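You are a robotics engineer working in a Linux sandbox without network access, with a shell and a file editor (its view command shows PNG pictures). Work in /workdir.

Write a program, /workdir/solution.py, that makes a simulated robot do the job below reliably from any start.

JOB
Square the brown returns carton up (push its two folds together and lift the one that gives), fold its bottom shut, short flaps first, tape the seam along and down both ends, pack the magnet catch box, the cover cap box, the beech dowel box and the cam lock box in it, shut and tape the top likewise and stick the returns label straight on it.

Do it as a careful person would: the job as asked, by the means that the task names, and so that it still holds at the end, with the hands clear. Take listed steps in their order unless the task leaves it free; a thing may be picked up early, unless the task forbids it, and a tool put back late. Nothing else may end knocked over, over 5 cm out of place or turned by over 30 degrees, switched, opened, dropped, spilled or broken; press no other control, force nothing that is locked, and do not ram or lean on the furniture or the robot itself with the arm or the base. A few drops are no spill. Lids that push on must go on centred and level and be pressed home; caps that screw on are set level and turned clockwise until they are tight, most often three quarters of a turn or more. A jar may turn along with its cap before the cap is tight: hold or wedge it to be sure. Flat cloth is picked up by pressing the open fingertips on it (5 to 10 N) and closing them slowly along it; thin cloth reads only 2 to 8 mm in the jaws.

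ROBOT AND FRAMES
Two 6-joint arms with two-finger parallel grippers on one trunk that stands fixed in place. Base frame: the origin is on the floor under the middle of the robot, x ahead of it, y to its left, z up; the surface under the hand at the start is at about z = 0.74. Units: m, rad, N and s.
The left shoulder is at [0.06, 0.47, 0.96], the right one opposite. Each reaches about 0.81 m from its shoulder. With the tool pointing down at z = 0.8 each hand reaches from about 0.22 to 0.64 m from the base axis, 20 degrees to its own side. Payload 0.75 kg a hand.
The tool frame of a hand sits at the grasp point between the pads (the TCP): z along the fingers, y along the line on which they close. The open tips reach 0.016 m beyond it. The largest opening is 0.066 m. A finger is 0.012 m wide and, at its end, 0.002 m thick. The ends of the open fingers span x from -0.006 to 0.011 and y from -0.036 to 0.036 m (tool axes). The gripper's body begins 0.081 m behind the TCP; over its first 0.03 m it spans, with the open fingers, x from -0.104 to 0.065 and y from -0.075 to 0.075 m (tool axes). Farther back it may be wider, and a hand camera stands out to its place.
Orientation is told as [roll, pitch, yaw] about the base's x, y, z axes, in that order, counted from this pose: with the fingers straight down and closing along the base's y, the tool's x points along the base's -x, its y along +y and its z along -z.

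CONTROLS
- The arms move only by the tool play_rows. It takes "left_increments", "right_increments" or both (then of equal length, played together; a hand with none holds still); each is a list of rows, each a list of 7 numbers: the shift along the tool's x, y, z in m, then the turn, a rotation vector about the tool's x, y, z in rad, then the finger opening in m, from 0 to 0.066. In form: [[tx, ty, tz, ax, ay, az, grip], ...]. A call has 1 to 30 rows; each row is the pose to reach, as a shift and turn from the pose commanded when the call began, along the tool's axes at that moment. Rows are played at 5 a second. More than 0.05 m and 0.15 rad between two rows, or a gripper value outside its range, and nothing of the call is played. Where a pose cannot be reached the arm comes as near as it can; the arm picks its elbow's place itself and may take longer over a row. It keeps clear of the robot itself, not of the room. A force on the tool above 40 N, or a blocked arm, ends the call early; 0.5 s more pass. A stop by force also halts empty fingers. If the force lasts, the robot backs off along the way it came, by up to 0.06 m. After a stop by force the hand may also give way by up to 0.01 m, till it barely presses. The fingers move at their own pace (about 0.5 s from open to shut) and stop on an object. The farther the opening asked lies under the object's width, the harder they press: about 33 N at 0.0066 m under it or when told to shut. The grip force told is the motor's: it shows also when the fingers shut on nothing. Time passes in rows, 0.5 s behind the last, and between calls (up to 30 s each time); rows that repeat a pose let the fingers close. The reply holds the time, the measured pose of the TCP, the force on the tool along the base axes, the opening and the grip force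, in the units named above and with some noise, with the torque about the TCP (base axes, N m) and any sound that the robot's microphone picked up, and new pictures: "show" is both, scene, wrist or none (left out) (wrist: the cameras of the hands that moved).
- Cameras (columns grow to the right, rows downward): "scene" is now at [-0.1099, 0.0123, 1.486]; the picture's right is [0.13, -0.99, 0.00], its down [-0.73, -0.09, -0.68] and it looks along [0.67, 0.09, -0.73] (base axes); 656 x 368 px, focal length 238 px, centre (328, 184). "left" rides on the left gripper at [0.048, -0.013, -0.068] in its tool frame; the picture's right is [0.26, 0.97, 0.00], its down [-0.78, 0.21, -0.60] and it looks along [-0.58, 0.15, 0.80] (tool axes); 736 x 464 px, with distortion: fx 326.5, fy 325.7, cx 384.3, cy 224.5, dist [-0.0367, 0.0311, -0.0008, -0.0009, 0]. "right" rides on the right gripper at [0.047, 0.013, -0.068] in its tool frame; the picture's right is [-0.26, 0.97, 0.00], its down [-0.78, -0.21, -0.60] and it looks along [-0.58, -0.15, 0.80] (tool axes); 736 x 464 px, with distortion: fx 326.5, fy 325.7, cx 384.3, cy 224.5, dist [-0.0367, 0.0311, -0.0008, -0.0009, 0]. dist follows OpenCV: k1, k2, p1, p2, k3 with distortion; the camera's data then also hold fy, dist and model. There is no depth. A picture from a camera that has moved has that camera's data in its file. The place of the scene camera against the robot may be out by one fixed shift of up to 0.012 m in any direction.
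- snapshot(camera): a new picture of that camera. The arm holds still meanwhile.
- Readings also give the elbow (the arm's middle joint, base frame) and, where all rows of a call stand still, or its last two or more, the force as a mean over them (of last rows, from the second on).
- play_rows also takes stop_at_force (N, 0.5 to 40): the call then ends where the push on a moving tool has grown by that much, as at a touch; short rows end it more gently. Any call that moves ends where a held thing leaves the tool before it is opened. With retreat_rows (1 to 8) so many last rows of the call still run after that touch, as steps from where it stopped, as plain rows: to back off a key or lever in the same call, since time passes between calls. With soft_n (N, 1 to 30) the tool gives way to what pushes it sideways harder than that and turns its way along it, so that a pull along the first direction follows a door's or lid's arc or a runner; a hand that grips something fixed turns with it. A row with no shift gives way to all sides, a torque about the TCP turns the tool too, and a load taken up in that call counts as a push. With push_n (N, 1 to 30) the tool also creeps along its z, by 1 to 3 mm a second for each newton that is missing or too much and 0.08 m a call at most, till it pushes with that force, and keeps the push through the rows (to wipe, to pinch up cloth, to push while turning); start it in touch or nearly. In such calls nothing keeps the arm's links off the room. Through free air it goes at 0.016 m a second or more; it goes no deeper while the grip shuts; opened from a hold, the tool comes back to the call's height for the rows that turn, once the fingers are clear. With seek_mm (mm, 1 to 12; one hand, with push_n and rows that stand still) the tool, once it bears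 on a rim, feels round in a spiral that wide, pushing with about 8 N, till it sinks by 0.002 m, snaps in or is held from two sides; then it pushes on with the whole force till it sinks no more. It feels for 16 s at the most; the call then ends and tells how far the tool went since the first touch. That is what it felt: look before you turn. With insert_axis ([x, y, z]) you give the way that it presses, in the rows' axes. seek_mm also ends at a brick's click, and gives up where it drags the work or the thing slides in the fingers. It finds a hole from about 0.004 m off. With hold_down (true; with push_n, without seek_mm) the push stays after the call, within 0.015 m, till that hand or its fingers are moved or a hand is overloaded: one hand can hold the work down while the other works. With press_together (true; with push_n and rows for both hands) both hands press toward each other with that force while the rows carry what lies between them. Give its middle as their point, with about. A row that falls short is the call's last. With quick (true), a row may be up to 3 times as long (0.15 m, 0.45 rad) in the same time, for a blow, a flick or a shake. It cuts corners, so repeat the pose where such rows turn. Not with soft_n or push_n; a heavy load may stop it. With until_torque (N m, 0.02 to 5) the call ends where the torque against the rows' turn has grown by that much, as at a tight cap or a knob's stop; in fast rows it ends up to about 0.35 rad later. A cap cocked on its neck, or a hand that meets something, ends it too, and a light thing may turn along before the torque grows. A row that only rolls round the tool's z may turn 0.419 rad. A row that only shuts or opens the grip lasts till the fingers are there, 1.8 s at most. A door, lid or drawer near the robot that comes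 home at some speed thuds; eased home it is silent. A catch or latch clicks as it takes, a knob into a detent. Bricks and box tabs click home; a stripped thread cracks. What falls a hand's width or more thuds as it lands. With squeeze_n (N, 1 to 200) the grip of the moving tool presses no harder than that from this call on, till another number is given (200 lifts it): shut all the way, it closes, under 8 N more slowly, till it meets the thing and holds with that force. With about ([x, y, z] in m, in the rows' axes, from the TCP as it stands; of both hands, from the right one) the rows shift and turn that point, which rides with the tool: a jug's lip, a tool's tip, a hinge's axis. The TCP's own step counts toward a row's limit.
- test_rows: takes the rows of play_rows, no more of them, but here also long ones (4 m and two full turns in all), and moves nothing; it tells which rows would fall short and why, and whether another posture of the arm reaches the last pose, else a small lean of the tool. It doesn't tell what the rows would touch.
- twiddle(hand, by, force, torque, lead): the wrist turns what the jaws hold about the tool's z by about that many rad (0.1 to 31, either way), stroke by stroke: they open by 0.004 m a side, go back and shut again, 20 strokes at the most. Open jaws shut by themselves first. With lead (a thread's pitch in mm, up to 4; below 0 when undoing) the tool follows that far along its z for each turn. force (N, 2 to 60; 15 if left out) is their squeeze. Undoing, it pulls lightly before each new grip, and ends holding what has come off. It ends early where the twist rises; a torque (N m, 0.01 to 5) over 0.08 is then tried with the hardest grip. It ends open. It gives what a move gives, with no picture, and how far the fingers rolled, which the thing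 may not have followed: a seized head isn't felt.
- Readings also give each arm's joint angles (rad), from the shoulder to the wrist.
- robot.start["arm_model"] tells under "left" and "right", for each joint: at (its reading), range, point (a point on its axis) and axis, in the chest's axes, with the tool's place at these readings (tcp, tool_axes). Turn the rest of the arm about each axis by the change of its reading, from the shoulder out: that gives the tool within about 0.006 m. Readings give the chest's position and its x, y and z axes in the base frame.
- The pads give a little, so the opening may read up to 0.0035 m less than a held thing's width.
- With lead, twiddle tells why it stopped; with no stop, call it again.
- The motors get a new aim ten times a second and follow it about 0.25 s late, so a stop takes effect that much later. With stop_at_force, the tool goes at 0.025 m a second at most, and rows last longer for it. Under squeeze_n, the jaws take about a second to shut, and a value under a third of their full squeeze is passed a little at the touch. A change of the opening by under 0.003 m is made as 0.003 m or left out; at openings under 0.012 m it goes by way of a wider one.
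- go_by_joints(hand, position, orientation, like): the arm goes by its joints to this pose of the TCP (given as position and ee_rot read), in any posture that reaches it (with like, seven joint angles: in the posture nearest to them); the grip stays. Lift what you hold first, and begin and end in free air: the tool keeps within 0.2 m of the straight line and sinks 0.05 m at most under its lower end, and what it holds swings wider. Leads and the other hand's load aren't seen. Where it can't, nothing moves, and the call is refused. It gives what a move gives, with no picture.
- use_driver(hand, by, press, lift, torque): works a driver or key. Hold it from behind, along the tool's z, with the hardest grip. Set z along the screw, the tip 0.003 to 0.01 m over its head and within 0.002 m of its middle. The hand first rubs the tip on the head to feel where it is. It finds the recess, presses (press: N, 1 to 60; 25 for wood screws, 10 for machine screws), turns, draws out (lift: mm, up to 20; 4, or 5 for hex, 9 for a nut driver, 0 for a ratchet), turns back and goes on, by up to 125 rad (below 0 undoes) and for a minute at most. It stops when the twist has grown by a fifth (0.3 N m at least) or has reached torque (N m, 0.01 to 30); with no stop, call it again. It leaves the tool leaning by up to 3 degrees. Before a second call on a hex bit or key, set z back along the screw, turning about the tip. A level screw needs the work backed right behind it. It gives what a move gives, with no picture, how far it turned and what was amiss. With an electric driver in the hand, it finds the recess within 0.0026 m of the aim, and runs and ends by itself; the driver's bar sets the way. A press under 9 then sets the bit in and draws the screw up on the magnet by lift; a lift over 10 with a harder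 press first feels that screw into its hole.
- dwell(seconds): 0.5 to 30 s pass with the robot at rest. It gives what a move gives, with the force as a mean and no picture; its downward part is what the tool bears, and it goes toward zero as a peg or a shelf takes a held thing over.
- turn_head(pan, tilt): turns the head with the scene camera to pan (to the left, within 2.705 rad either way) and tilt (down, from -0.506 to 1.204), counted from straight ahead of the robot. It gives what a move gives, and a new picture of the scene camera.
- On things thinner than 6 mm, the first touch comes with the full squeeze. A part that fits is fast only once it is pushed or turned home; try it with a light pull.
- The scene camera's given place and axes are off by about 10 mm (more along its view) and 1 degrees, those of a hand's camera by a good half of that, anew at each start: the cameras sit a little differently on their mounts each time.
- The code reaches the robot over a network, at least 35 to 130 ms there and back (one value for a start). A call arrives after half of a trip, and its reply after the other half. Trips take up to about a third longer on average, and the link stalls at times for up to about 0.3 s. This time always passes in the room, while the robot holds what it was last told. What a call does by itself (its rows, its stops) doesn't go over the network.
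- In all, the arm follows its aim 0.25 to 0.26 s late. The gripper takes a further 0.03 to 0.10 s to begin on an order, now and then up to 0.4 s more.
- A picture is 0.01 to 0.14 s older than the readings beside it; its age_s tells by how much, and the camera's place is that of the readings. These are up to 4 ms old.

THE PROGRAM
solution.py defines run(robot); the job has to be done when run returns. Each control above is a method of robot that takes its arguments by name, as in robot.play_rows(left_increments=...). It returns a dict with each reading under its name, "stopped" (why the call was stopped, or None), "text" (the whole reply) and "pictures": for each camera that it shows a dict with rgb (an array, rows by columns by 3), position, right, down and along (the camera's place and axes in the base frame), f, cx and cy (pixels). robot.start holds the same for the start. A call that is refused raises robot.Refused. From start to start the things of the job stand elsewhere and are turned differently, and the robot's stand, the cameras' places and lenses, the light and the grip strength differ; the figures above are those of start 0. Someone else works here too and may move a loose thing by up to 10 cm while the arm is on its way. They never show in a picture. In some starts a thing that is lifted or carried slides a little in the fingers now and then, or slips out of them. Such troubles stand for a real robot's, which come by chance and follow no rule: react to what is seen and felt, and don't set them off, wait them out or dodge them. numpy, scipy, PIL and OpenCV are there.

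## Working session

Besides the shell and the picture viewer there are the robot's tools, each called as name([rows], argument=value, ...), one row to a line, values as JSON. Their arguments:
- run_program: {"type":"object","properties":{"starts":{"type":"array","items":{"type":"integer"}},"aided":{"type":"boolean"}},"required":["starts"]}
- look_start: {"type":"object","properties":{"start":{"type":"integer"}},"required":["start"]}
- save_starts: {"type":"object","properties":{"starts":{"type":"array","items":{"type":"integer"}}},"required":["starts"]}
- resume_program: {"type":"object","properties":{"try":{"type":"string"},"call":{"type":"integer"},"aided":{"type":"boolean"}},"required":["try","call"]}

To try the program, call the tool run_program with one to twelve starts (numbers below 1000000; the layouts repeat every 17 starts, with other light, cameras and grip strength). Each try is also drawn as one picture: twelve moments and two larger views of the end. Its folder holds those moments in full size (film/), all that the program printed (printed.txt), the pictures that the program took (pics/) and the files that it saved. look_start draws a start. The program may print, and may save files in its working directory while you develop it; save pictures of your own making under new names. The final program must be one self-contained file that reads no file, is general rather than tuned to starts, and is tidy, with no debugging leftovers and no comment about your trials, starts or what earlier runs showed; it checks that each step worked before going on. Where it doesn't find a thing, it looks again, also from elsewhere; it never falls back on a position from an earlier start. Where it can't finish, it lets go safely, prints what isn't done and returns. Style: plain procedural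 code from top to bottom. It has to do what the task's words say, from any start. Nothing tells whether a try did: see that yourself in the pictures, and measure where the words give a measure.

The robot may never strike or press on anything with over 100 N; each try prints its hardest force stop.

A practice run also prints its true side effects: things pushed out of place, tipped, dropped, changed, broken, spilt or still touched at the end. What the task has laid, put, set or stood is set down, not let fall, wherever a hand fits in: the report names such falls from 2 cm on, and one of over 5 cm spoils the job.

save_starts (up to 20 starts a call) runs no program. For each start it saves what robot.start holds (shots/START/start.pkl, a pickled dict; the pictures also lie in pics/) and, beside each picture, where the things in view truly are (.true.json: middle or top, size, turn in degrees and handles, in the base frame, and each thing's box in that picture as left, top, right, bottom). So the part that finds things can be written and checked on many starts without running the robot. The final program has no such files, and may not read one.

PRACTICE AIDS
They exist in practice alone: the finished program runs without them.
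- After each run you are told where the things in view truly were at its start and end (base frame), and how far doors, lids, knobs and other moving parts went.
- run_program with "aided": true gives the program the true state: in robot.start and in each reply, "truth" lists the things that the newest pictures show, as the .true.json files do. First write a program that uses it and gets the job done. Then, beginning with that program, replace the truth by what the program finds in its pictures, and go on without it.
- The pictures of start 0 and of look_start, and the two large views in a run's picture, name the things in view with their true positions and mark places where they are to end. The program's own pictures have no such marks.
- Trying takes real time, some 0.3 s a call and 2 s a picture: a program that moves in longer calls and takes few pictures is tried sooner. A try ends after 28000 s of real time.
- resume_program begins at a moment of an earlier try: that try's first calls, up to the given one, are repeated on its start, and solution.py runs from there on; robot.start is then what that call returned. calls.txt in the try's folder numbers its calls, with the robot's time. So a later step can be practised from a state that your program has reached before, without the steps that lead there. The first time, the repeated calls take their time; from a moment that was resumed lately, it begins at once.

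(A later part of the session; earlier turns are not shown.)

```bash
cd /workdir && cat src/h_pack.py
```

```text
# ---------------------------------------------------------------- packing

# A box's frame lies under its middle, with x along its length. On its top is a white sticker with a coloured count.
BOX, STICKER, BOARD = vec(0.072, 0.048, 0.036), vec(0.0284, 0.0151), vec(0.2, 0.19, 0.009)
BOX_LOW, BOX_HIGH = BOX * (-0.5, -0.5, 0), BOX * (0.5, 0.5, 1)
BOX_GRIP = fingers((0, 0, BOX[2] - 0.012), 0, 18)
BOX_INKS = {"magnet catch box": (0.8, -0.33, -0.47), "cover cap box": (-0.7, 0.0, 0.7),
            "beech dowel box": (-0.5, 0.8, -0.3), "cam lock box": (0.6, 0.2, -0.8)}
FLOOR = 0.007

# The boxes lie two by two about the carton's middle, where the short flaps can swing down past them.
SLOTS = [(-1, -1), (1, -1), (-1, 1), (1, 1)]


def spot_board(view):
    """The pose of the board under the boxes, or None."""
    blue = hue(view) < 0.2
    parts = [(~blue, within(BOARD / 2 - 0.003)), (blue, within(BOARD / 2 + 0.004, 0.016)), (~blue, within(BOARD / 2 - 0.02, 0.017))]
    (score, board), = spot(view, parts, (0.45, 0.22), 0.3, TABLE + BOARD[2], 0.004, range(-90, 90, 3))
    log("    board %.2f" % score, fmt(board[:2, 3], 1, 3), round(yaw_of(board)), (true("returns board") or {}).get("centre"), (true("returns board") or {}).get("yaw"))  #D
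    return board if score > 0.8 else None


def board_blocks(board):
    return [block(board, (-0.1, -0.1, -BOARD[2]), (0.1, 0.1, 0))]


def note_board(board):
    JOB.board, JOB.blocks["board"] = board, board_blocks(board)


def find_board():
    for _ in range(3):
        view = look()
        board = spot_board(view)
        if board is not None:
            note_board(board)
            return view
        park(LEFT, RIGHT)
    raise Trouble("the board with the boxes is not to be seen")


def sight_board(view):
    """Fits the board's outline, and notes its pose where that fits well."""
    fits = [fit_rigid(view, hue(view), JOB.board @ spin(Z, turn), rectangle(-BOARD[:2] / 2, BOARD[:2] / 2),
                      (0.02, 0.02, 0.002, 0.003, 0.003, 0.1), 0.02, 0.15) for turn in (0, 90)]
    board, share = max(fits, key=lambda each: each[1])
    log("    board fit %.2f" % share, fmt(board[:3, 3], 1, 3), round(yaw_of(board)))  #D
    if share > 0.6:
        note_board(on_table(*board[:2, 3], yaw_of(board)) @ shift(z=BOARD[2]))


def plan_board_drag(move_by):
    """The left hand's fingertips on the board, in the lane between the boxes."""
    boxes = [each for name in BOX_INKS for each in JOB.blocks.get(name, [])]
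    stances = [fingers((0, 0, 0), heading, 3) for heading in range(-90, 270, 90)]
    stances = [T for T in stances if distance(put(JOB.board @ T, finger_points(0.05)), boxes) > 0.002]
    return best_plan(LEFT, [dragging_way(JOB.board, pose(move_by) @ JOB.board, T) for T in stances], obstacles(*BOX_INKS))


def drag_board(goal):
    """Draws the board to a place, again where the fingers have slipped on it."""
    for _ in range(4):
        move_by = (goal - JOB.board)[:3, 3]
        score, plan, posture = plan_board_drag(move_by)
        log("   board drag", fmt(move_by, 1000, 0), round(score, 2))  #D
        if score <= 0:
            raise Trouble("the left arm finds no way to move the board")
        LEFT.grip, before = 0.05, JOB.board
        swing(LEFT, raised(plan[0], 0.02), posture)
        find_board()
        if apart(JOB.board, before) < 0.012:
            drag([LEFT], [plan], 15)
            find_board()
        if len(JOB.packed) < len(BOX_INKS):
            survey_boxes([name for name in BOX_INKS if name not in JOB.packed], JOB.board[:3, 3])
            park(LEFT)
        if apart(JOB.board, goal) < 0.016:
            return
    raise Trouble("the board does not move as it should")


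def imagine_board(moved):
    """Notes the board and the boxes on it as they would stand after a move."""
    note_board(moved @ JOB.board)
    for name in set(JOB.boxes) & set(JOB.blocks):
        note_box(name, moved @ JOB.boxes[name])


def note_box(name, box):
    JOB.boxes[name], JOB.blocks[name] = box, [block(box, BOX_LOW, BOX_HIGH)]


def sight_box(view, box, sizes=(0.01, 0.01, 0.005, 0.004, 0.004, 0.2), reach=0.007, least=0.6):
    """Fits the sticker of a box. Gives the box's pose, or None."""
    top, share = fit_rigid(view, -hue(view), box @ shift(z=BOX[2]), rectangle(-STICKER, STICKER), sizes, reach, 0.1)
    log("    box", fmt(twist_of(inverse(box) @ top @ shift(z=-BOX[2])), 1000), "%.2f" % share)  #D
    return top @ shift(z=-BOX[2]) if share > least else None


def ink_of(view, box):
    """The colour of the count on a box's sticker, against that of the name, which is black and takes more ink."""
    reach = STICKER * (0.8, 0.78)
    pixels = project(view, put(box, corners((*-reach, BOX[2]), (*reach, BOX[2]), 40)[::40])).reshape(40, 40, 2)
    colours = np.stack([np.nan_to_num(sample(view.rgb[..., k], pixels)) for k in range(3)], axis=-1)
    taken = np.percentile(colours, 80, axis=(0, 1)) - colours
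    lines = [(half * (half.max(axis=-1, keepdims=True) > 15)).sum(axis=(0, 1)) + 1 for half in (taken[:, :19], taken[:, 21:])]
    count, name = sorted(lines, key=sum)
    log("     lines", count.round(), name.round())  #D
    return unit(name / name.sum() - count / count.sum() + 1e-9)


def boxes_in(view, centre, height):
    """The boxes that show with their tops at about a height."""
    tone = hue(view)
    parts = [((tone > 0.12) & (tone < 0.62), within(STICKER)), (tone > 0.7, within(STICKER + 0.001, 0.006))]
    boxes = [sight_box(view, top @ shift(z=-BOX[2]), (0.01, 0.01, 0.008, 0.03, 0.03, 0.2), 0.004, 0.8)
             for score, top in spot(view, parts, centre, 0.22, height, 0.002, range(-90, 90, 6), 6) if score > 0.6]
    return [box for box in boxes if box is not None]


def apart(A, B):
    return np.linalg.norm((A - B)[:2, 3])


def in_carton(box):
    return "carton" in JOB.blocks and np.all(np.abs(put(inverse(JOB.stand), box[:3, 3])[:2]) < (LENGTH / 2, WIDTH / 2))


def survey_boxes(wanted, place):
    """Finds the boxes that are not yet packed, at least the wanted ones, and tells them apart by print and last place."""
    names, seen = [name for name in BOX_INKS if name not in JOB.packed], []
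    for attempt in range(7):
        centre = (place, JOB.board[:3, 3])[attempt % 2][:2]
        view = look_at(LEFT, vec(*centre, TABLE + 0.04), 0.36, attempt)
        if view is None:
            continue
        sight_board(view)
        for box in boxes_in(view, centre, TABLE + BOX[2] + 0.008):
            log("    ink", fmt(ink_of(view, box), 1, 2), fmt(box[:3, 3], 1, 3))  #D
            same = [inks for other, inks in seen if apart(box, other) < 0.03]
            if not in_carton(box):
                seen = [each for each in seen if apart(box, each[0]) >= 0.03] + [(box, sum(same, [ink_of(view, box)]))]
        fits = [[np.mean(inks, axis=0) @ unit(BOX_INKS[name]) + (name in JOB.boxes and apart(box, JOB.boxes[name]) < 0.012)
                 for box, inks in seen] for name in names]
        found = {names[row]: seen[column][0] for row, column in zip(*linear_sum_assignment(fits, maximize=True))}
        if len(found) == len(names) or (attempt > 2 and all(name in found for name in wanted)):
            for name, box in found.items():
                note_box(name, box)
            return
    raise Trouble("a box is not to be seen")


def way_into(stand, slot, tilt):
    """A box's poses from above the flaps to against a long wall, and down along it.

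    It pushes the carton a little way, so that it is sure to lie against the wall: the two rows only just fit.
    """
    along, across = slot
    x, tilt = 0.033 * along, -along * tilt
    stops = [(0, 0.015, 0.195, 25), (0, 0.024, 0.11, 15), (0.3 * x, 0.028, 0.058, tilt), (x, 0.032, 0.054, tilt),
             (x, 0.046, 0.054, tilt), (x, 0.0455, 0.03, tilt), (x, 0.0455, FLOOR + 0.002, tilt)]
    return [stand @ shift(x, across * y, z) @ spin(Y, tilted) @ spin(Z, 90 * across) for x, y, z, tilted in stops]


def plan_packing(stand, slot, hold=BOX_GRIP):
    return best_plan(LEFT, [[box @ hold for box in way_into(stand, slot, tilt)] for tilt in (8, 6, 11, 4)], FURNITURE)


def box_in_hand(hold):
    """The tool's pose in the frame of the box that it holds."""
    view = look(LEFT)
    if abs(LEFT.width - BOX[1]) > 0.005:
        raise Lost("the box is not between the fingers")
    tool = view.camera @ inverse(eye_in_tool(LEFT))
    box = sight_box(view, tool @ inverse(hold), (0.01, 0.002, 0.005, 0.02, 0.15, 0.03))
    return hold if box is None else inverse(box) @ tool


def spread_carton(stand):
    """The blocks of the carton as it stands for packing."""
    return carton_blocks(carton_at(stand, UPRIGHT), 0, np.array([(SPREAD, SPREAD, 0, 0), (90, 90, 90, 90)]))


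def plan_picking(name, stand):
    """The way down to a box from well clear of the carton. Where room is short, the fingers may come a little askew."""
    away = unit((JOB.boxes[name] - stand)[:3, 3] * (1, 1, 0))
    near = np.clip((0.28 - apart(JOB.boxes[name], stand)) / 0.08, 0, 1)
    stops = [pose(near * (out * away + up * Z) + height * Z)
             for out, up, height in ((0.05, 0.08, 0.07), (0.02, 0.04, 0.07), (0, 0, 0.07), (0, 0, 0.03), (0, 0, 0))]
    plans = [[stop @ JOB.boxes[name] @ spin(Z, turn + twist) @ BOX_GRIP for stop in stops]
             for twist in (0, 5, -5, 9, -9) for turn in (0, 180)]
    return best_plan(LEFT, plans, obstacles("carton") + spread_carton(stand), 0.4)


def pick_box(name, just_seen):
    """Glare may hide the sticker from close by; a box that was just seen twice in one place is then taken there."""
    score, plan, posture = plan_picking(name, JOB.stand)
    log("   picking", name, round(score, 2))  #D
    if score <= 0:
        raise Trouble(f"the left arm finds no way to the {name}")
    LEFT.grip, JOB.picking = OPEN, (plan, posture)
    swing(LEFT, plan[0], posture)
    move(LEFT, plan[1])
    *stops, hold = (inverse(JOB.boxes[name]) @ T for T in plan[2:])
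    close_in(LEFT, JOB.boxes[name], hold, lambda view, box: either(sight_box(view, box), box if just_seen else None), stops)
    set_grip(LEFT, 0.0, squeeze_n=18)
    del JOB.blocks[name]
    LEFT.holds, LEFT.held, LEFT.load = name, put(inverse(BOX_GRIP), corners(BOX_LOW, BOX_HIGH)), (0.08, np.zeros(3))
    move(LEFT, raised(LEFT.goal, 0.06))
    hold = box_in_hand(BOX_GRIP)
    move(LEFT, *plan[1::-1])
    return hold


def put_box_back():
    """Sets the held box down where it was taken from."""
    plan, posture = JOB.picking
    swing(LEFT, plan[0], posture)
    move(LEFT, *plan[1:], speed=0.06)
    set_grip(LEFT, OPEN)
    empty_hand(LEFT)
    move(LEFT, *plan[-2::-1])


def come_over(slot):
    """Brings the held box over the carton, and makes sure that the carton is still under it. Gives the way in."""
    see_carton()
    for _ in range(3):
        score, plan, posture = plan_packing(JOB.stand, slot)
        log("   packing", round(score, 2))  #D
        if score <= 0:
            break
        swing(LEFT, plan[0], posture)
        if see_carton() < 0.006:
            return plan
    raise Trouble("the left arm finds no way into the carton")


def put_box(slot, hold):
    """Lowers the held box into its slot."""
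    plan = come_over(slot)
    boxes = [T @ inverse(BOX_GRIP) for T in plan]
    move(LEFT, plan[1], boxes[2] @ hold, speed=0.08)
    if miss(LEFT)[2] > 0.009:
        move(LEFT, *plan[1::-1])
        raise Trouble("something is in a box's way into the carton")
    for farther in (0.0, 0.005, 0.01):
        hold, wall = box_in_hand(hold), pose(farther * slot[1] * JOB.stand[:3, 1])
        move(LEFT, boxes[3] @ hold, speed=0.04)
        settle(LEFT)
        move(LEFT, wall @ boxes[4] @ hold, speed=0.02)
        move(LEFT, *[wall @ boxes[5] @ hold] * 2, speed=0.03)
        if (LEFT.pose @ inverse(box_in_hand(hold)) - boxes[5])[2, 3] < 0.007:
            break
        move(LEFT, boxes[3] @ hold, speed=0.04)
    else:
        move(LEFT, *plan[2::-1])
        raise Trouble("a box does not go down into the carton")
    move(LEFT, wall @ boxes[6] @ hold, speed=0.03)
    set_grip(LEFT, BOX[1] + 0.004)
    JOB.packed.append(LEFT.holds)
    empty_hand(LEFT)
    move(LEFT, wall @ boxes[5] @ hold, plan[3], speed=0.05)
    move(LEFT, *plan[2::-1])


def pack_box(name, slot):
    steady = False
    for _ in range(6):
        try:
            return put_box(slot, pick_box(name, steady))
        except Lost as why:
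            log("   LOST", why)  #D
            before = JOB.boxes[name][:3, 3]
            place = LEFT.pose[:3, 3] if LEFT.holds else before
            if LEFT.holds and in_carton(LEFT.pose) and place[2] < TABLE + LONG_WALL + FLAP:
                JOB.packed.append(name)
                empty_hand(LEFT)
                return move(LEFT, *plan_packing(JOB.stand, slot)[1][2::-1])
            empty_hand(LEFT)
            survey_boxes([name], place)
            steady = np.linalg.norm(JOB.boxes[name][:3, 3] - before) < 0.005
    raise Trouble(f"the {name} cannot be held")


def plan_closing_up(stand, side):
    """The merit, plan, posture and arm for open fingers to push the two boxes at one end toward the middle."""
    end = stand @ spin(Z, 90 - 90 * side)
    stops = ((0.066, 0.2), (0.066, 0.12), (0.069, 0.052), (0.075, 0.036), (0.059, 0.036))
    plans = [[end @ fingers((x, 0, z), 0, *stance) for x, z in stops] for stance in ((25, 0), (22, 180))]
    return max(((*best_plan(arm, plans, FURNITURE), arm) for arm in ARMS), key=lambda each: each[0])


def close_up_boxes():
    """Pushes the boxes together, so that the short flaps can swing down past them."""
    for side in (1, -1):
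        see_carton()
        score, plan, posture, arm = plan_closing_up(JOB.stand, side)
        log("   closing up", arm.name, round(score, 2))  #D
        if score <= 0:
            raise Trouble("the arms find no way into the carton")
        park(RIGHT if arm is LEFT else LEFT)
        arm.grip = OPEN
        swing(arm, plan[0], posture)
        move(arm, *plan[1:3], speed=0.08)
        settle(arm)
        move(arm, *plan[3:], plan[-1], speed=0.02)
        peek("closed", arm)  #D
        move(arm, *plan[2::-1], speed=0.1)
        park(arm)
```

```bash
cd /workdir && cat src/g_tape.py
```

```text
# ---------------------------------------------------------------- taping

# The gun's frame lies amid its roller, with x along the handle toward the nose and y toward the blade and the roll.
ROLLER = 0.012
GUN_PARTS = [((-0.165, -0.012, -0.029), (0.012, 0.118, 0.029)), ((-0.298, 0.022, -0.029), (-0.165, 0.049, 0.02))]
GUN_MASS, GUN_MIDDLE, GUN_HANDLE = 0.24, vec(-0.1, 0.05, 0), vec(-0.182, 0.0354, 0)
GUN_ROLL = vec(-0.1074, 0.0624, 0)
GUN_BODIES = cylinder(GUN_ROLL, 0.054, 0.027), rounded_box((-0.298, 0.024, -0.019), (-0.165, 0.0468, 0.019), 0.008)
GUN_GRIP = fingers(GUN_HANDLE - 0.008 * Z, 0, -3, 180)
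GUN_NOSE = skin((-0.06, -0.012, -0.029), (0.012, 0.04, 0.029), 0.02)
ON_END, ON_TOP, TAPE_START, TAPE_STOP = END + ROLLER, TOP + ROLLER, -0.041, -0.046

# The roller's place along and above the seam, and how far the nose is swung forward from straight down.
GUN_WAY = [(-0.145, 0.04, 20), (-0.14, TAPE_START, 40), (-ON_END, TAPE_START, 40), (-ON_END, 0, 40), (-0.11, 0.02, 22),
           (-0.045, ON_TOP, 12), (0, ON_TOP, -10), (0.07, ON_TOP, -10), (0.095, ON_TOP, -42), (0.13, ON_TOP, -57),
           (ON_END, TAPE_STOP, -57), (ON_END, TAPE_STOP, -30), (0.143, -0.035, -28), (0.143, 0.04, -15)]


def spot_gun(view, centre, half):
    """Likely poses of the gun, to a centimetre, by its red hub and handle and its orange roll."""
    red, green, blue = np.moveaxis(np.log(cv2.GaussianBlur(view.rgb, (0, 0), 0.7) + 12), -1, 0)
    scarlet, orange = (red - green > 0.4) & (green - blue < 0.25), (red - blue > 0.6) & (green - blue > 0.25)
    parts = [(scarlet, lambda u, v: np.hypot(u, v) < 0.028), (orange, lambda u, v: abs(np.hypot(u, v) - 0.046) < 0.006),
             (scarlet, lambda u, v: within((0.055, 0.009))(u + 0.125, v + 0.027))]
    found = spot(view, parts, centre, half, TABLE + 0.052, 0.004, range(-180, 180, 4), 2)
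    log("    gun spot", [round(float(f[0]), 2) for f in found])  #D
    return [raised(roll, -0.023) @ pose(-GUN_ROLL) for score, roll in found if score > 0.68]


def fit_gun(view, gun, sizes, reach):
    """Fits the outlines of the gun's roll and handle. Gives the share that fits, and the gun's pose."""
    image, handle = warmth(view), gun @ pose(GUN_HANDLE)
    for search in (reach, reach / 3):
        segments = [each for body in GUN_BODIES for each in silhouette(view, handle, body - GUN_HANDLE)]
        handle, share = fit_rigid(view, image, handle, segments, sizes, search, 15)
    log("    gun", fmt(twist_of(inverse(gun @ pose(GUN_HANDLE)) @ handle), 1000), "%.2f" % share)  #D
    return share, handle @ pose(-GUN_HANDLE)


def sight_gun(view, gun, least=0.55):
    """The pose of the gun as it lies on the table, or None."""
    share, gun = fit_gun(view, gun, (0.01, 0.01, 0.002, 0.003, 0.003, 0.08), 0.01)
    return gun if share > least else None


def gun_at(x, z, nose, top=None, hold=None):
    """The tool's pose with the roller at a place over the seam, and the gun's nose swung forward from straight down."""
    top, hold = (rim(), JOB.hold) if top is None else (top, hold)
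    return top @ pose((x, 0, z), np.column_stack([-Z, -X, Y])) @ spin(Z, -nose) @ hold


def plan_taping(top, hold=GUN_GRIP):
    way, gun = [gun_at(*each, top, hold) for each in GUN_WAY], inverse(hold)
    score, posture = merit(RIGHT, way, obstacles("carton", "gun"), load=(GUN_MASS, put(gun, GUN_MIDDLE)))
    rooms = [distance(np.concatenate([put(T @ gun, part) for T in way[:3] + way[-4:]]), things("carton", "gun"))
             for part in (GUN_BODIES[0], GUN_NOSE)]
    return min(score, rooms[0] / 0.01, (rooms[1] - 0.004) / 0.02), posture


def plan_end_hold(top):
    """The left hand's open fingers on both long flaps, at the end where the tape stops."""
    return best_plan(LEFT, [[top @ fingers((0.085, 0, z), 180, 6, roll) for z in (0.075, 0.004)]
                            for roll in (180, 170, 190, 162, 198)], obstacles("carton"))


def plan_side_hold(top):
    """The left hand's fingers on the far long flap, out of the gun's way."""
    return best_plan(LEFT, [[top @ fingers((0.05, -0.057, z), heading, 27, 180) for z in (0.045, 0.005)]
                            for heading in (110, 100, 120)], obstacles("carton"))


def hold_down(plan_for, force):
    LEFT.grip = OPEN
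    for _ in range(3):
        score, plan, posture = plan_for(rim())
        if score <= 0:
            raise Trouble("the left arm finds no way to hold the carton down")
        swing(LEFT, plan[0], posture)
        if see_carton() < 0.006:
            break
    move(LEFT, plan[1], speed=0.04)
    move(LEFT, *[plan[1]] * 3, push=-force * Z)


def let_up():
    move(LEFT, *[LEFT.goal] * 2, push=0 * Z)
    move(LEFT, raised(LEFT.goal, 0.04), speed=0.05)


def plan_gun_grip(gun, hold=GUN_GRIP):
    """The way down to the handle. The wrist cannot roll quite half round, which a slight cant makes up for."""
    grips = [gun @ pose(GUN_HANDLE) @ spin(X, cant) @ spin(Z, twist) @ pose(-GUN_HANDLE) @ hold
             for twist in (0, 2, -2, 4, -4, 8, -8, 14, -14) for cant in (0, 2, -2, 3.5, -3.5)]
    for grip in grips:
        room, posture = best_posture(RIGHT, [raised(grip, z) for z in (0.06, 0.03, 0)])
        if room > 0.04:
            return grip, posture
    raise Trouble("the right arm finds no way to the tape gun's place")


def carry_gun(hold):
    """Notes the tool's pose in the frame of the gun that it holds."""
    JOB.hold, gun = hold, inverse(hold)
    RIGHT.holds, RIGHT.point, RIGHT.load = "gun", gun[:3, 3], (GUN_MASS, put(gun, GUN_MIDDLE))
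    RIGHT.held = put(gun, np.concatenate([corners(low, high, 3) for low, high in GUN_PARTS]))


def note_gun(gun):
    JOB.gun, JOB.blocks["gun"] = gun, [block(gun, low, high) for low, high in GUN_PARTS]


def find_gun():
    note_gun(find(RIGHT, "tape gun", spot_gun, sight_gun, GUN_MIDDLE - 0.04 * X, JOB.gun))


def see_gun_in_hand(pivots=(0, 7, -7, 14, 21, 29, 38, 48)):
    """Finds how the gun has settled between the fingers. It may slide, pivot, or pry them apart, but hardly twists."""
    view = look(RIGHT)
    tool = view.camera @ inverse(eye_in_tool(RIGHT))
    if not 0.017 < RIGHT.width < 0.028:
        raise Lost("the tape gun is not between the fingers")
    found, handle = [], tool @ inverse(JOB.hold) @ pose(GUN_HANDLE)
    for pivot, pry in [(pivot, pry) for pivot in pivots for pry in (0, 7, -7)]:
        guess = handle @ spin(Y, pivot) @ spin(Z, pry) @ pose(-GUN_HANDLE)
        found.append(fit_gun(view, guess, (0.004, 0.0006, 0.002, 0.0004, 0.06, 0.04), 0.007))
        if found[0][0] > 0.48:
            break
    share, gun = max(found, key=lambda each: each[0] + 0.04 * (each is found[0]))
    log("   in hand %.2f" % share, len(found), fmt(twist_of(inverse(tool @ inverse(GUN_GRIP) @ pose(GUN_HANDLE)) @ gun @ pose(GUN_HANDLE)), 1000, 0), "w%.1f" % (1000 * RIGHT.width))  #D
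    if share > 0.3:
        JOB.gun_width = RIGHT.width
        carry_gun(inverse(gun) @ tool)


def lift_gun():
    grip, posture = plan_gun_grip(JOB.gun)
    RIGHT.grip, hold = 0.05, inverse(JOB.gun) @ grip
    swing(RIGHT, raised(grip, 0.06), posture)
    JOB.gun = close_in(RIGHT, JOB.gun, hold, lambda view, gun: sight_gun(view, gun, 0.45), [raised(hold, 0.06)])
    set_grip(RIGHT, 0.0, squeeze_n=200)
    del JOB.blocks["gun"]
    JOB.gun_width = RIGHT.width
    carry_gun(GUN_GRIP)
    move(RIGHT, raised(RIGHT.goal, 0.02), speed=0.03)
    move(RIGHT, raised(RIGHT.goal, 0.04), speed=0.08)
    see_gun_in_hand()


def put_gun_back():
    see_gun_in_hand()
    grip, posture = plan_gun_grip(JOB.gun_home, JOB.hold)
    swing(RIGHT, raised(grip, 0.06), posture)
    move(RIGHT, raised(grip, 0.03), grip, speed=0.04)
    empty_hand(RIGHT)
    move(RIGHT, grip)
    set_grip(RIGHT, 0.05)
    move(RIGHT, raised(grip, 0.07))
    note_gun(JOB.gun_home)
    park(RIGHT)


def bring_gun():
    """Brings the gun to the first end of the seam. Where it slips, or turns far in the fingers, it is taken anew."""
    def held_well():
        turned = math.degrees(np.linalg.norm(twist_of(inverse(GUN_GRIP) @ JOB.hold)[3:]))
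        log("   taping %.2f turned %.0f" % (plan_taping(rim(), JOB.hold)[0], turned))  #D
        return turned < 8 + 4 * attempt and plan_taping(rim(), JOB.hold)[0] > 0

    for attempt in range(6):
        try:
            lift_gun()
            if held_well():
                swing(RIGHT, gun_at(*GUN_WAY[0]), plan_taping(rim(), JOB.hold)[1])
                see_gun_in_hand()
                if held_well():
                    return move(RIGHT, gun_at(*GUN_WAY[0]), gun_at(*GUN_WAY[1]), speed=0.06)
            put_gun_back()
        except Lost as why:
            log("   LOST", why)  #D
            empty_hand(RIGHT)
            find_gun()
    raise Trouble("the tape gun cannot be brought to the seam")


def wrist_torque():
    """The torque with which the right wrist's last joint is held back. It tells how hard the roller presses."""
    return STIFFNESS[5] * (postures_as_read(RIGHT, RIGHT.sent) - RIGHT.q)[5]


def roll_to(x, z, nose, press, ahead, slack):
    """Rolls on to a place, pressing on the carton, and pulling the harder the more the roller trails.

    Gives how far off that place the roller ends.
    """
    tape, top = JOB.tape, rim()
    goal = vec(x, 0, z) + tape.offset
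    for _ in range(5):
        push = top[:3, :3] @ (press + tape.pull * ahead + tape.aside * Y)
        try:
            move(RIGHT, gun_at(goal[0], goal[2], nose), push=push, speed=0.04)
        except Trouble as why:
            tape.stops += 1
            if tape.stops > 2 or isinstance(why, Lost):
                raise
        off = put(inverse(top) @ RIGHT.pose, RIGHT.point) - goal
        log("  R", fmt((goal - tape.offset)[::2], 1000, 0), "o", fmt(tape.offset[::2], 1000, 0), "off", fmt(off, 1000, 0), "p%.1f a%.1f" % (tape.pull, tape.aside), "w%.1f" % (RIGHT.width * 1000), "T%.2f" % wrist_torque(), JOB.heard.count("rip"))  #D
        if tape.anchored and "snap" in JOB.heard:
            raise Trouble("the tape is cut too early")
        if RIGHT.width > 0.026:
            break
        tape.pull = np.clip(tape.pull - 300 * (off @ ahead), -2, 8)
        tape.aside = np.clip(tape.aside - 250 * off[1], -5, 5)
        if off @ ahead > -slack:
            return off
    raise Trouble("the tape gun is stuck")


def tape_runs():
    """Whether the tape has been heard to come off the roll, and not to part since."""
    return "rip" in JOB.heard.rpartition("snap")[2]


def anchor_tape():
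    """Dabs the tape's end on the first end wall, harder each time, until it is heard to come off the roll."""
    tape = JOB.tape
    tape.offset[0] = -0.003
    for _ in range(9):
        tape.pull = 0.0
        roll_to(-ON_END - 0.006 - max(0, tape.offset[0] - 0.008), TAPE_START, 40, 0 * X, -Z, 0.004)
        JOB.heard = ""
        for z in (TAPE_START, TAPE_START + 0.006):
            roll_to(-ON_END, z, 40, 3.5 * X, Z, 1.0)
            if tape_runs():
                JOB.heard, tape.anchored = "rip", True
                return
        if wrist_torque() > 0.75:
            break
        tape.offset[0] += np.clip(0.02 * (0.6 - wrist_torque()), 0.002, 0.007)
    raise Trouble("the tape does not stick to the carton")


def tape_up_the_end():
    """Rolls up the wall with an even press. Where no tape is heard to run, it rolls over it again more firmly."""
    tape = JOB.tape
    for torque in (0.5, 0.58, 0.65):
        for z in (-0.028, -0.016, -0.004):
            tape.pull = 1.0
            roll_to(-ON_END, z, 40, 3.5 * X, Z, 1.0)
            tape.offset[0] += np.clip(0.015 * (torque - wrist_torque()), -0.003, 0.003)
        if JOB.heard.count("rip") > 1:
            return


def mind_gun_seat():
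    """Looks at the gun anew where pressing has turned it, which shows in the fingers' opening."""
    peek("seat", RIGHT)  #D
    if abs(RIGHT.width - JOB.gun_width) > 0.0005:
        see_gun_in_hand(pivots=[0])
        JOB.tape.offset[2] = 0.0


def roll_along_top(x, nose, force):
    """Rolls on along the top, and learns its height on the way."""
    JOB.tape.offset[2] += 0.7 * roll_to(x, ON_TOP, nose, -force * Z, X, 0.008)[2]


def tape_onto_top():
    """Rolls round the first edge, rising until the wrist feels that the roller is clear of it, and comes down on the seam."""
    tape = JOB.tape
    tape.offset[0] += roll_to(-ON_END, -0.002, 40, 3.5 * X, Z, 0.003)[0] - 0.003
    roll_to(0.002 - ON_END, 0.010, 32, 3 * X, Z, 0.003)
    roll_to(0.008 - ON_END, ON_TOP + 0.006, 22, 2 * X, Z, 0.002)
    tape.pull = 1.0
    for _ in range(5):
        roll_to(-0.1, ON_TOP + 0.008, 15, 0 * Z, X, 1.0)
        if wrist_torque() < 0.2:
            break
        tape.offset[2] += 0.005
    tape.pull = 2.0
    roll_to(-0.097, ON_TOP + 0.008, 15, 0 * Z, X, 0.005)
    mind_gun_seat()
    for x in (-0.094, -0.072, -0.05):
        roll_along_top(x, 12, 5)


def tape_along_and_down():
    """The roller goes round the second edge without pressing, which would tip the carton."""
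    tape = JOB.tape
    tape.pull, tape.offset = 0.5, np.zeros(3)
    roll_along_top(-0.04, -10, 3)
    mind_gun_seat()
    for x in (-0.02, 0.01, 0.04, 0.07):
        roll_along_top(x, -10, 6)
        if x > 0 and see_carton() > 0.025:
            raise Trouble("the tape gun drags the carton along")
    mind_gun_seat()
    for x, nose, force in ((0.092, -20, 5), (0.098, -42, 4), (0.105, -48, 3)):
        roll_to(x, ON_TOP, nose, -force * Z, X, 0.008)
    tape.offset = np.zeros(3)
    roll_to(0.117, ON_TOP + 0.002, -55, 0 * Z, X, 0.004)
    roll_to(ON_END + 0.009, ON_TOP, -57, 0 * Z, X, 0.004)
    tape.pull = 0.3
    roll_to(ON_END + 0.009, 0.0, -57, 0 * Z, -Z, 0.004)
    roll_to(ON_END + 0.007, -0.012, -57, 0 * Z, -Z, 0.004)
    for z in (-0.012, -0.024, -0.036, TAPE_STOP):
        tape.anchored = z > TAPE_STOP
        tape.offset[0] += 0.7 * roll_to(ON_END, z, -57, -3.2 * X, -Z, 0.006)[0]


def cut_tape():
    """Swings the blade into the tape and takes the gun away. If the tape still hangs on, a pull over the blade parts it."""
    for nose in (-50, -44, -38, -32, -26):
        move(RIGHT, gun_at(ON_END + JOB.tape.offset[0], TAPE_STOP, nose), speed=0.04)
        log("  cut", nose, "w%.1f" % (RIGHT.width * 1000), "T%.2f" % wrist_torque())  #D
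        if "snap" in JOB.heard:
            break
    for stop in np.r_[np.linspace((ON_END + 0.02, TAPE_STOP, nose), GUN_WAY[-2], 3), np.linspace(*GUN_WAY[-2:], 4)[1:]]:
        move(RIGHT, gun_at(*stop), push=0 * Z, speed=0.06)
    for _ in range(3):
        if tape_runs():
            move(RIGHT, raised(RIGHT.goal, 0.03), speed=0.06)
    if tape_runs():
        raise Trouble("the tape is not cut")


def tape_seam():
    """Holds the long flaps shut, and runs the tape up one end, along the seam and down the other end."""
    JOB.tape, JOB.heard = SimpleNamespace(offset=np.zeros(3), pull=0.0, aside=0.0, stops=0, anchored=False), ""
    sprung = upper_flaps().copy()
    hold_down(plan_end_hold, 10)
    upper_flaps()[:] = 90
    try:
        see_carton()
        bring_gun()
        anchor_tape()
        tape_up_the_end()
    except Trouble:
        upper_flaps()[:] = sprung
        raise
    tape_onto_top()
    let_up()
    move(LEFT, shift(0.04, 0.1, 0.05) @ LEFT.goal)
    hold_down(plan_side_hold, 14)
    tape_along_and_down()
    peek("b")  #D
    cut_tape()
    let_up()


def tidy_gun():
    """Lays the gun down, or takes it up first if it has got out of place."""
    park(LEFT)
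    if not RIGHT.holds:
        find_gun()
        if np.abs(put(JOB.gun, GUN_PARTS[1]) - put(JOB.gun_home, GUN_PARTS[1])).max() > 0.025:
            lift_gun()
    if RIGHT.holds:
        put_gun_back()
    park(RIGHT)
    see_carton()
```

```bash
cd /workdir && dev/sl 083 103 put_board_back 40 170; grep -n "board drag\|returns board" runs/083_start103/printed.txt | cut -c1-200 | head -30; ls runs/083_start103 | head -50
```

```text
== put_board_back call 864 t=1554 real 2218
    board 0.96 [0.390 0.372] 81 [0.38, 0.377, 0.744] -98.0
   board drag [12 -44 0] 1.0
    board 0.92 [0.386 0.372] 81 [0.38, 0.377, 0.744] -98.0
    !! stopped in row 3 (left hand): the force on the tool passed its limit at 44 N (the readings are from after the stop); the commanded pose is now the measured one sto
   TROUBLE stopped in row 3 (left hand): the force on the tool passed its limit at 44 N (the readings are from after the stop); the commanded pose is now the measured one
    carton r0 (0.385 -0.051 135.5) skew -2.0 flaps [90 87 89 90] share 0.92 ERR [6.9 -7.1] -0.5 skew -2.1
    board 0.96 [0.390 0.372] 81 [0.38, 0.377, 0.744] -98.0
   board drag [12 -44 0] 1.0
    board 0.92 [0.386 0.372] 81 [0.38, 0.377, 0.744] -98.0
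    !! stopped in row 3 (left hand): the force on the tool passed its limit at 42 N (the readings are from after the stop); the commanded pose is now the measured one sto
   TROUBLE stopped in row 3 (left hand): the force on the tool passed its limit at 42 N (the readings are from after the stop); the commanded pose is now the measured one
    carton r0 (0.385 -0.051 135.5) skew -2.0 flaps [90 86 89 90] share 0.92 ERR [6.8 -7.0] -0.5 skew -2.1
    board 0.96 [0.390 0.364] 81 [0.382, 0.371, 0.744] -98.0
   board drag [12 -36 0] 1.0
    board 0.92 [0.390 0.364] 81 [0.382, 0.371, 0.744] -98.0
    !! stopped in row 3 (left hand): the force on the tool passed its limit at 46 N (the readings are from after the stop); the commanded pose is now the measured one sto
   TROUBLE stopped in row 3 (left hand): the force on the tool passed its limit at 46 N (the readings are from after the stop); the commanded pose is now the measured one
    carton r0 (0.385 -0.051 135.5) skew -1.9 flaps [90 86 89 90] share 0.93 ERR [6.9 -7.0] -0.5 skew -2.1
    board 0.96 [0.390 0.364] 81 [0.382, 0.371, 0.744] -98.0
   board drag [12 -36 0] 1.0
    board 0.93 [0.390 0.364] 81 [0.382, 0.371, 0.744] -98.0
    !! stopped in row 3 (left hand): the force on the tool passed its limit at 45 N (the readings are from after the stop); the commanded pose is now the measured one sto
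   TROUBLE stopped in row 3 (left hand): the force on the tool passed its limit at 45 N (the readings are from after the stop); the commanded pose is now the measured one
FAILED <run_path>.Trouble: stopped in row 3 (left hand): the force on the tool passed its limit at 45 N (the readings are from after the stop); the commanded pose is now 
calls.txt
ck_calibrate.pkl
ck_close_up_boxes.pkl
ck_fold_shut.pkl
ck_fold_shut2.pkl
ck_look_round.pkl
ck_make_room.pkl
ck_open_top.pkl
ck_pack_boxes.pkl
ck_press_label.pkl
ck_put_board_back.pkl
ck_square_up.pkl
ck_stick_label.pkl
ck_tape_shut.pkl
ck_tape_shut2.pkl
ck_turn_on_side.pkl
ck_turn_upright.pkl
ck_turn_upside_down.pkl
film
film.png
log.txt
pics
printed.txt
rows.pkl
solution.py
v001s_.pkl
v002s_calibrate.pkl
v003l_calibrate.pkl
v004l_calibrate.pkl
v005l_calibrate.pkl
v006l_calibrate.pkl
v007l_calibrate.pkl
v008l_calibrate.pkl
v009l_calibrate.pkl
v010l_calibrate.pkl
v011l_calibrate.pkl
v012l_calibrate.pkl
v013r_calibrate.pkl
v014r_calibrate.pkl
v015r_calibrate.pkl
v016r_calibrate.pkl
v017r_calibrate.pkl
v018r_calibrate.pkl
v019r_calibrate.pkl
v020r_calibrate.pkl
v021r_calibrate.pkl
v022r_calibrate.pkl
v023s_calibrate.pkl
v024s_look_round.pkl
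v025l_look_round.pkl
```

```bash
cd /workdir && cat src/f_flaps.py src/i_label.py
```

```text
# ---------------------------------------------------------------- the flaps

LONG, SHORT = slice(0, 2), slice(2, 4)
SPREAD = -35


def rim(stand=None, roll=None):
    """The frame amid the hinges of the long flaps that are uppermost."""
    stand, roll = (JOB.stand, JOB.roll) if stand is None else (stand, roll)
    return stand @ shift(z=middle_height(roll) + LONG_WALL / 2)


def long_hinge(top, side):
    """The frame of a long flap's hinge, with x outward and z up."""
    return top @ spin(Z, 90 * side) @ shift(x=(WIDTH + CARD) / 2)


def short_hinge(top, side):
    return top @ spin(Z, 90 - 90 * side) @ shift((LENGTH + CARD) / 2, 0, (SHORT_WALL - LONG_WALL) / 2)


def on_flap(hinge, angle, radius, skew, lean, roll, gap=0.0):
    """The fingertips on the outer face of a flap that is folded in by an angle."""
    return hinge @ fingers(put(spin(Y, -angle), (CARD + gap, 0, radius)), 180 + skew, lean, roll)


def plan_pair(options_for):
    """The best plans for both hands, the right one clear of the left."""
    found, blocks = [], obstacles("carton")
    for arm in ARMS:
        found.append(best_plan(arm, options_for(arm), blocks))
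        blocks = blocks + [each for T in (found[0][1] or [])[4:-4:3] for each in hand_blocks(T)]
    return together(found)


def there_and_back(first, way, lift):
    """A plan that leads to a way and along it, comes back by four poses, and rises from there."""
    return [first, *way, *way[-2:-6:-1], raised(way[-5], lift)]


def plan_spreading(top):
    def option(arm, lean, skew):
        way = [on_flap(long_hinge(top, -arm.side), angle, 0.05, skew, lean, 0, -0.012) for angle in range(18, -79, -12)]
        return there_and_back(raised(way[0], 0.05), way, 0.05)
    return plan_pair(lambda arm: [option(arm, *each) for each in ((30, 90), (30, 110), (40, 90), (30, 70))])


def plan_short_folds(top):
    def option(arm, roll):
        hinge = short_hinge(top, arm.side)
        way = [on_flap(hinge, angle, 0.045, 0, np.interp(angle, (90, 135, 180), (20, 10, -5)), roll)
               for angle in np.linspace(0, 165, 9)]
        return there_and_back(on_flap(hinge, 0, 0.05, 0, 20, roll, 0.022), way, 0.085)
    return plan_pair(lambda arm: [option(arm, roll) for roll in (90, -90)])


def plan_long_folds(top, first):
    """Plans to fold in the long flaps, which stand at the first angle."""
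    def option(arm, *stance):
        hinge = long_hinge(top, -arm.side)
        way = [on_flap(hinge, angle, np.interp(angle, (-30, 0), (0.055, 0.04)), *stance)
               for angle in (*np.linspace(first, 30, 4), 45, 60, 75, 88, 97)]
        return there_and_back(on_flap(hinge, first, 0.06, *stance, 0.032), way, 0.04)
    return plan_pair(lambda arm: [option(arm, skew, lean, roll) for lean in (40, 50) for skew in (30, 0, -30, 45, -45)
                                  for roll in (180, 90, -90)])


def bend_flaps(planned, force, what, which, angle, turns=((0, 1),)):
    """Takes the hands through their plans, letting the creases set halfway, and looks for the flaps near an angle.

    The hands go step by step, since the carton slides away from one that gets ahead. Gives how far the fingertips got.
    """
    plans = take_places(planned, (0.0, 0.0), what)
    check_carton_stayed()
    both(plans, slice(1, 2), speed=0.04)
    for hands in turns:
        for k in range(2, len(plans[0]) - 5):
            glide(*((ARMS[n], [plans[n][k]], force * unit((plans[n][k] - plans[n][k - 1])[:3, 3])) for n in hands), speed=0.04)
    tips = [put(arm.pose, TIP * Z) for arm in ARMS]
    peek("bent")  #D
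    take(JOB.robot.dwell(seconds=5))
    both(plans, slice(-5, None), speed=0.06)
    upper_flaps()[which] = angle
    note_carton(JOB.stand, JOB.roll)
    park(LEFT, RIGHT)
    see_carton(12)
    return tips


def spread_long_flaps():
    """Bends the long flaps outward, so that the hand fits in between them."""
    bend_flaps(plan_spreading(rim()), 0, "spread the flaps", LONG, SPREAD)


def fold_short_flaps():
    """Folds the short flaps well past level, so that they spring back to level."""
    bend_flaps(plan_short_folds(rim()), 0, "fold the short flaps", SHORT, 90)


def fold_long_flaps():
    """A long flap that is down already is held down first, which keeps the short flaps out of the other one's way."""
    flap_of = (1, 0) if JOB.roll == UPSIDE_DOWN else (0, 1)
    before = upper_flaps()[list(flap_of)]
    turns = [(0, 1)] if before.max() < 20 else np.argsort(-before)[:, None]
    tips = bend_flaps(plan_long_folds(rim(), min(before.min(), 0)), 6, "fold the long flaps", LONG, 52, turns)
    for arm, tip, flap in zip(ARMS, tips, flap_of):
        outward, _, up = put(inverse(long_hinge(rim(), -arm.side)), tip)
        log("   reached %.0f" % math.degrees(math.atan2(-outward, up)))  #D
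        if math.degrees(math.atan2(-outward, up)) < 55:
            upper_flaps()[flap] = -5
            note_carton(JOB.stand, JOB.roll)


# ---------------------------------------------------------------- the label

# The label's frame lies at its middle, with x from the end that hangs over the feeder's edge to the other end.
LABEL, LABEL_HEIGHT = vec(0.057, 0.038), 0.075
FEEDER_LOW, FEEDER_HIGH = vec(-0.034, -0.06, -LABEL_HEIGHT), vec(0.086, 0.06, 0)


def spot_label(view, centre, half):
    """Likely poses of the label, to a centimetre, by its white paper on the dark feeder."""
    light, bright, found = whiteness(view), cv2.GaussianBlur(view.rgb, (0, 0), 0.7).max(axis=-1), []
    for level in np.percentile(light, 99) * vec(0.4, 0.55, 0.7):
        parts = [((light > level) & (light > 0.72 * bright), within(LABEL - 0.003)), (light < level, within(LABEL + 0.002, 0.012)),
                 (bright < level, lambda u, v: within(LABEL + 0.002, 0.016)(u, v) & (u > -0.02))]
        found = max(found, spot(view, parts, centre, half, TABLE + LABEL_HEIGHT, 0.003, range(-75, 76, 3), 3),
                    key=lambda each: each[0][0] if each else 0)
    log("    label spot", [round(float(f[0]), 2) for f in found])  #D
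    return [label for score, label in found if score > 0.75]


def sight_label(view, label, sizes=(0.01, 0.01, 0.002, 0.003, 0.003, 0.1), least=0.6):
    found, share = fit_rigid(view, whiteness(view), label, rectangle(-LABEL, LABEL), sizes, 0.006, 20)
    log("    label", fmt(twist_of(inverse(label) @ found), 1000), "%.2f" % share)  #D
    return found if share > least else None


def find_label():
    JOB.label = find(RIGHT, "label", spot_label, sight_label, 0 * X, JOB.label)
    JOB.blocks["feeder"] = [block(JOB.label, FEEDER_LOW, FEEDER_HIGH), block(JOB.label, (*-LABEL, -0.01), (*LABEL, 0))]


# The fingertips pinch the label this far from its middle. Held so, it hangs down from them at about this angle.
PINCH, DROOP = vec(0.013 - LABEL[0], 0, 0), 41


def pinch(label, roll, height=0.0):
    """The hand at the end of a label that lies with its far edge where it belongs, the end lifted by a height."""
    span = LABEL[0] - PINCH[0]
    return label @ fingers(PINCH + (span - math.sqrt(span ** 2 - height ** 2), 0, height), 0, 62, roll)


def label_place(stand=None):
    """The label's place, lengthwise on the near long flap."""
    return rim(stand, UPRIGHT) @ shift(0.005, 0.03, TOP + 0.001)


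def plan_laying(roll, stand=None):
    label = label_place(stand)
    return merit(RIGHT, [raised(pinch(label, roll, 0.065), 0.03), pinch(label, roll)], obstacles("carton"))


def take_label():
    """Pinches the end that hangs over the feeder's edge, and peels the label off."""
    def way(roll):
        hold = pinch(JOB.label, roll)
        return [JOB.label @ shift(-0.04, 0, 0.012) @ inverse(JOB.label) @ hold, hold, pinch(JOB.label, roll, 0.075)]

    rolls = sorted((90, -90), key=lambda roll: -min(plan_laying(roll)[0], merit(RIGHT, way(roll), obstacles("feeder"))[0]))
    plan, posture = choose(RIGHT, [way(rolls[0])], obstacles("feeder"), "the label")
    JOB.label_roll, RIGHT.grip = rolls[0], 0.024
    swing(RIGHT, plan[0], posture)
    JOB.label = close_in(RIGHT, JOB.label, inverse(JOB.label) @ plan[1],
                         lambda view, label: sight_label(view, label, (0.004, 0.004, 0.002, 0.003, 0.003, 0.03), 0.55),
                         [inverse(JOB.label) @ plan[0]])
    set_grip(RIGHT, 0.0)
    RIGHT.holds = "label"
    move(RIGHT, *(pinch(JOB.label, rolls[0], height) for height in (0.02, 0.05, 0.075)), speed=0.03)
    move(RIGHT, raised(RIGHT.goal, 0.06), speed=0.06)
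    RIGHT.held = put(hanging_label(), corners((*-LABEL, -0.005), (*LABEL, 0.005)))


def put_label_back():
    """Lays the held label back on the feeder."""
    way = [pinch(JOB.label, JOB.label_roll, height) for height in (0.065, 0.04, 0.02, 0.0)]
    swing(RIGHT, raised(way[0], 0.03), best_posture(RIGHT, way)[1])
    move(RIGHT, *way, speed=0.03)
    set_grip(RIGHT, 0.012)
    empty_hand(RIGHT)
    move(RIGHT, pose(-0.04 * JOB.label[:3, 0]) @ RIGHT.goal, speed=0.03)


def hanging_label():
    """The pose of the held label in the right hand's frame."""
    return inverse(pinch(np.eye(4), JOB.label_roll, 0.065)) @ pose(PINCH + (0.024, 0, 0.065)) @ spin(Y, DROOP) @ pose(-PINCH)


def label_slip(view):
    """How the held label has slid and turned between the fingers, as a pose in its own frame."""
    tips = RIGHT.pose @ hanging_label() @ pose(PINCH)
    fits = [fit_rigid(view, whiteness(view), tips @ spin(Z, turn), rectangle(-LABEL - PINCH[:2], LABEL - PINCH[:2]),
                      (0.005, 0.005, 0.003, 0.03, 0.15, 0.1), 0.012, 20) for turn in (0, 10, -10, 20, -20)]
    seen, share = max(fits, key=lambda each: each[1] + 0.05 * (each is fits[0]))
    log("    hanging", fmt(twist_of(inverse(tips) @ seen), 1000), "%.2f" % share)  #D
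    if share < 0.35 and spot_label(look(), JOB.label[:2, 3], 0.12):
        empty_hand(RIGHT)
        raise Lost("the label has stayed on the feeder")
    x, y, *_, turn = twist_of(inverse(tips) @ seen) * (share > 0.35)
    return pose(PINCH) @ nudge((x, y, 0, 0, 0, turn)) @ pose(-PINCH)


def dab(arm, place, force):
    move(arm, raised(place, 0.006), speed=0.06)
    move(arm, *[place] * 3, push=-force * Z)
    move(arm, raised(place, 0.008), push=0 * Z)


def plan_dabs(arm, label, places):
    """The fingertips side by side over the first of some places along the label, and then on each of them."""
    stops = [(places[0], 0, 0.09)] + [(x, 0, 0) for x in places]
    return choose(arm, [[label @ fingers(stop, 90 + 90 * arm.side, lean, roll) @ shift(-0.006 * math.cos(math.radians(roll)))
                         for stop in stops] for lean in (12, 20, 30) for roll in (180, 0, 168, 192)],
                  obstacles("carton"), "the label")


def lay_label():
    """Sets the label's far edge down and lowers the rest. The left hand holds it while the right one lets go."""
    see_carton()
    label, roll = label_place(), JOB.label_roll
    score, posture = plan_laying(roll)
    log("   laying", round(score, 2))  #D
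    if score <= 0:
        raise Trouble("the right arm finds no way to lay the label")
    swing(RIGHT, raised(pinch(label, roll, 0.065), 0.03), posture)
    plan, posture = plan_dabs(LEFT, label, (0.045, 0.03, 0.015))
    LEFT.grip = 0.04
    swing(LEFT, plan[0], posture)
    check_carton_stayed()
    move(RIGHT, raised(pinch(label, roll, 0.065), 0.012), speed=0.04)
    settle(RIGHT)
    aim = label @ inverse(label_slip(look(LEFT)))
    move(RIGHT, raised(pinch(aim, roll, 0.065), 0.012), speed=0.04)
    settle(RIGHT)
    move(RIGHT, *(pinch(aim, roll, height) for height in (0.065, 0.055, 0.045, 0.035, 0.025, 0.015, 0.008)), speed=0.03)
    peek("laid", LEFT); log(true("returns label"))  #D
    empty_hand(RIGHT)
    JOB.label_laid = True
    for place in plan[1:]:
        dab(LEFT, place, 5)
    move(LEFT, *[plan[-1]] * 4, push=-8 * Z)
    set_grip(RIGHT, 0.008)
    move(RIGHT, pose(-0.03 * label[:3, 0]) @ RIGHT.goal, speed=0.02)
    peek("left", LEFT); log(true("returns label"))  #D
    move(RIGHT, pose(0.05 * Z - 0.02 * label[:3, 0]) @ RIGHT.goal)
    let_up()
    park(LEFT)


def see_label_on_carton():
    """The label's pose, seen from the hand over it."""
    view = look(RIGHT)
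    for label in [label_place()] + [label_place() @ shift(x, y) for x in (-0.01, 0.01) for y in (-0.01, 0.01)]:
        found = sight_label(view, label, least=0.5)
        if found is not None:
            return found
    return None


def press_label():
    """Presses the label down all along, from where it sticks to its loose end."""
    places = np.linspace(0.052, -0.052, 11)
    plan, posture = plan_dabs(RIGHT, label_place(), places)
    RIGHT.grip = 0.04
    swing(RIGHT, plan[0], posture)
    check_carton_stayed()
    label = either(see_label_on_carton(), label_place())
    off = shift(*(label - label_place())[:2, 3])
    for place in plan[1:]:
        dab(RIGHT, off @ place, 5)
    move(RIGHT, raised(RIGHT.goal, 0.06), plan[0])
    label = see_label_on_carton()
    log("   LABEL", None if label is None else fmt(twist_of(inverse(label_place()) @ label), 1000), true("returns label"))  #D
    park(RIGHT)
    if label is None or abs(wrap(yaw_of(label) - yaw_of(JOB.stand))) > 6:
        raise Trouble("the label is not seen to sit straight on the carton")
```

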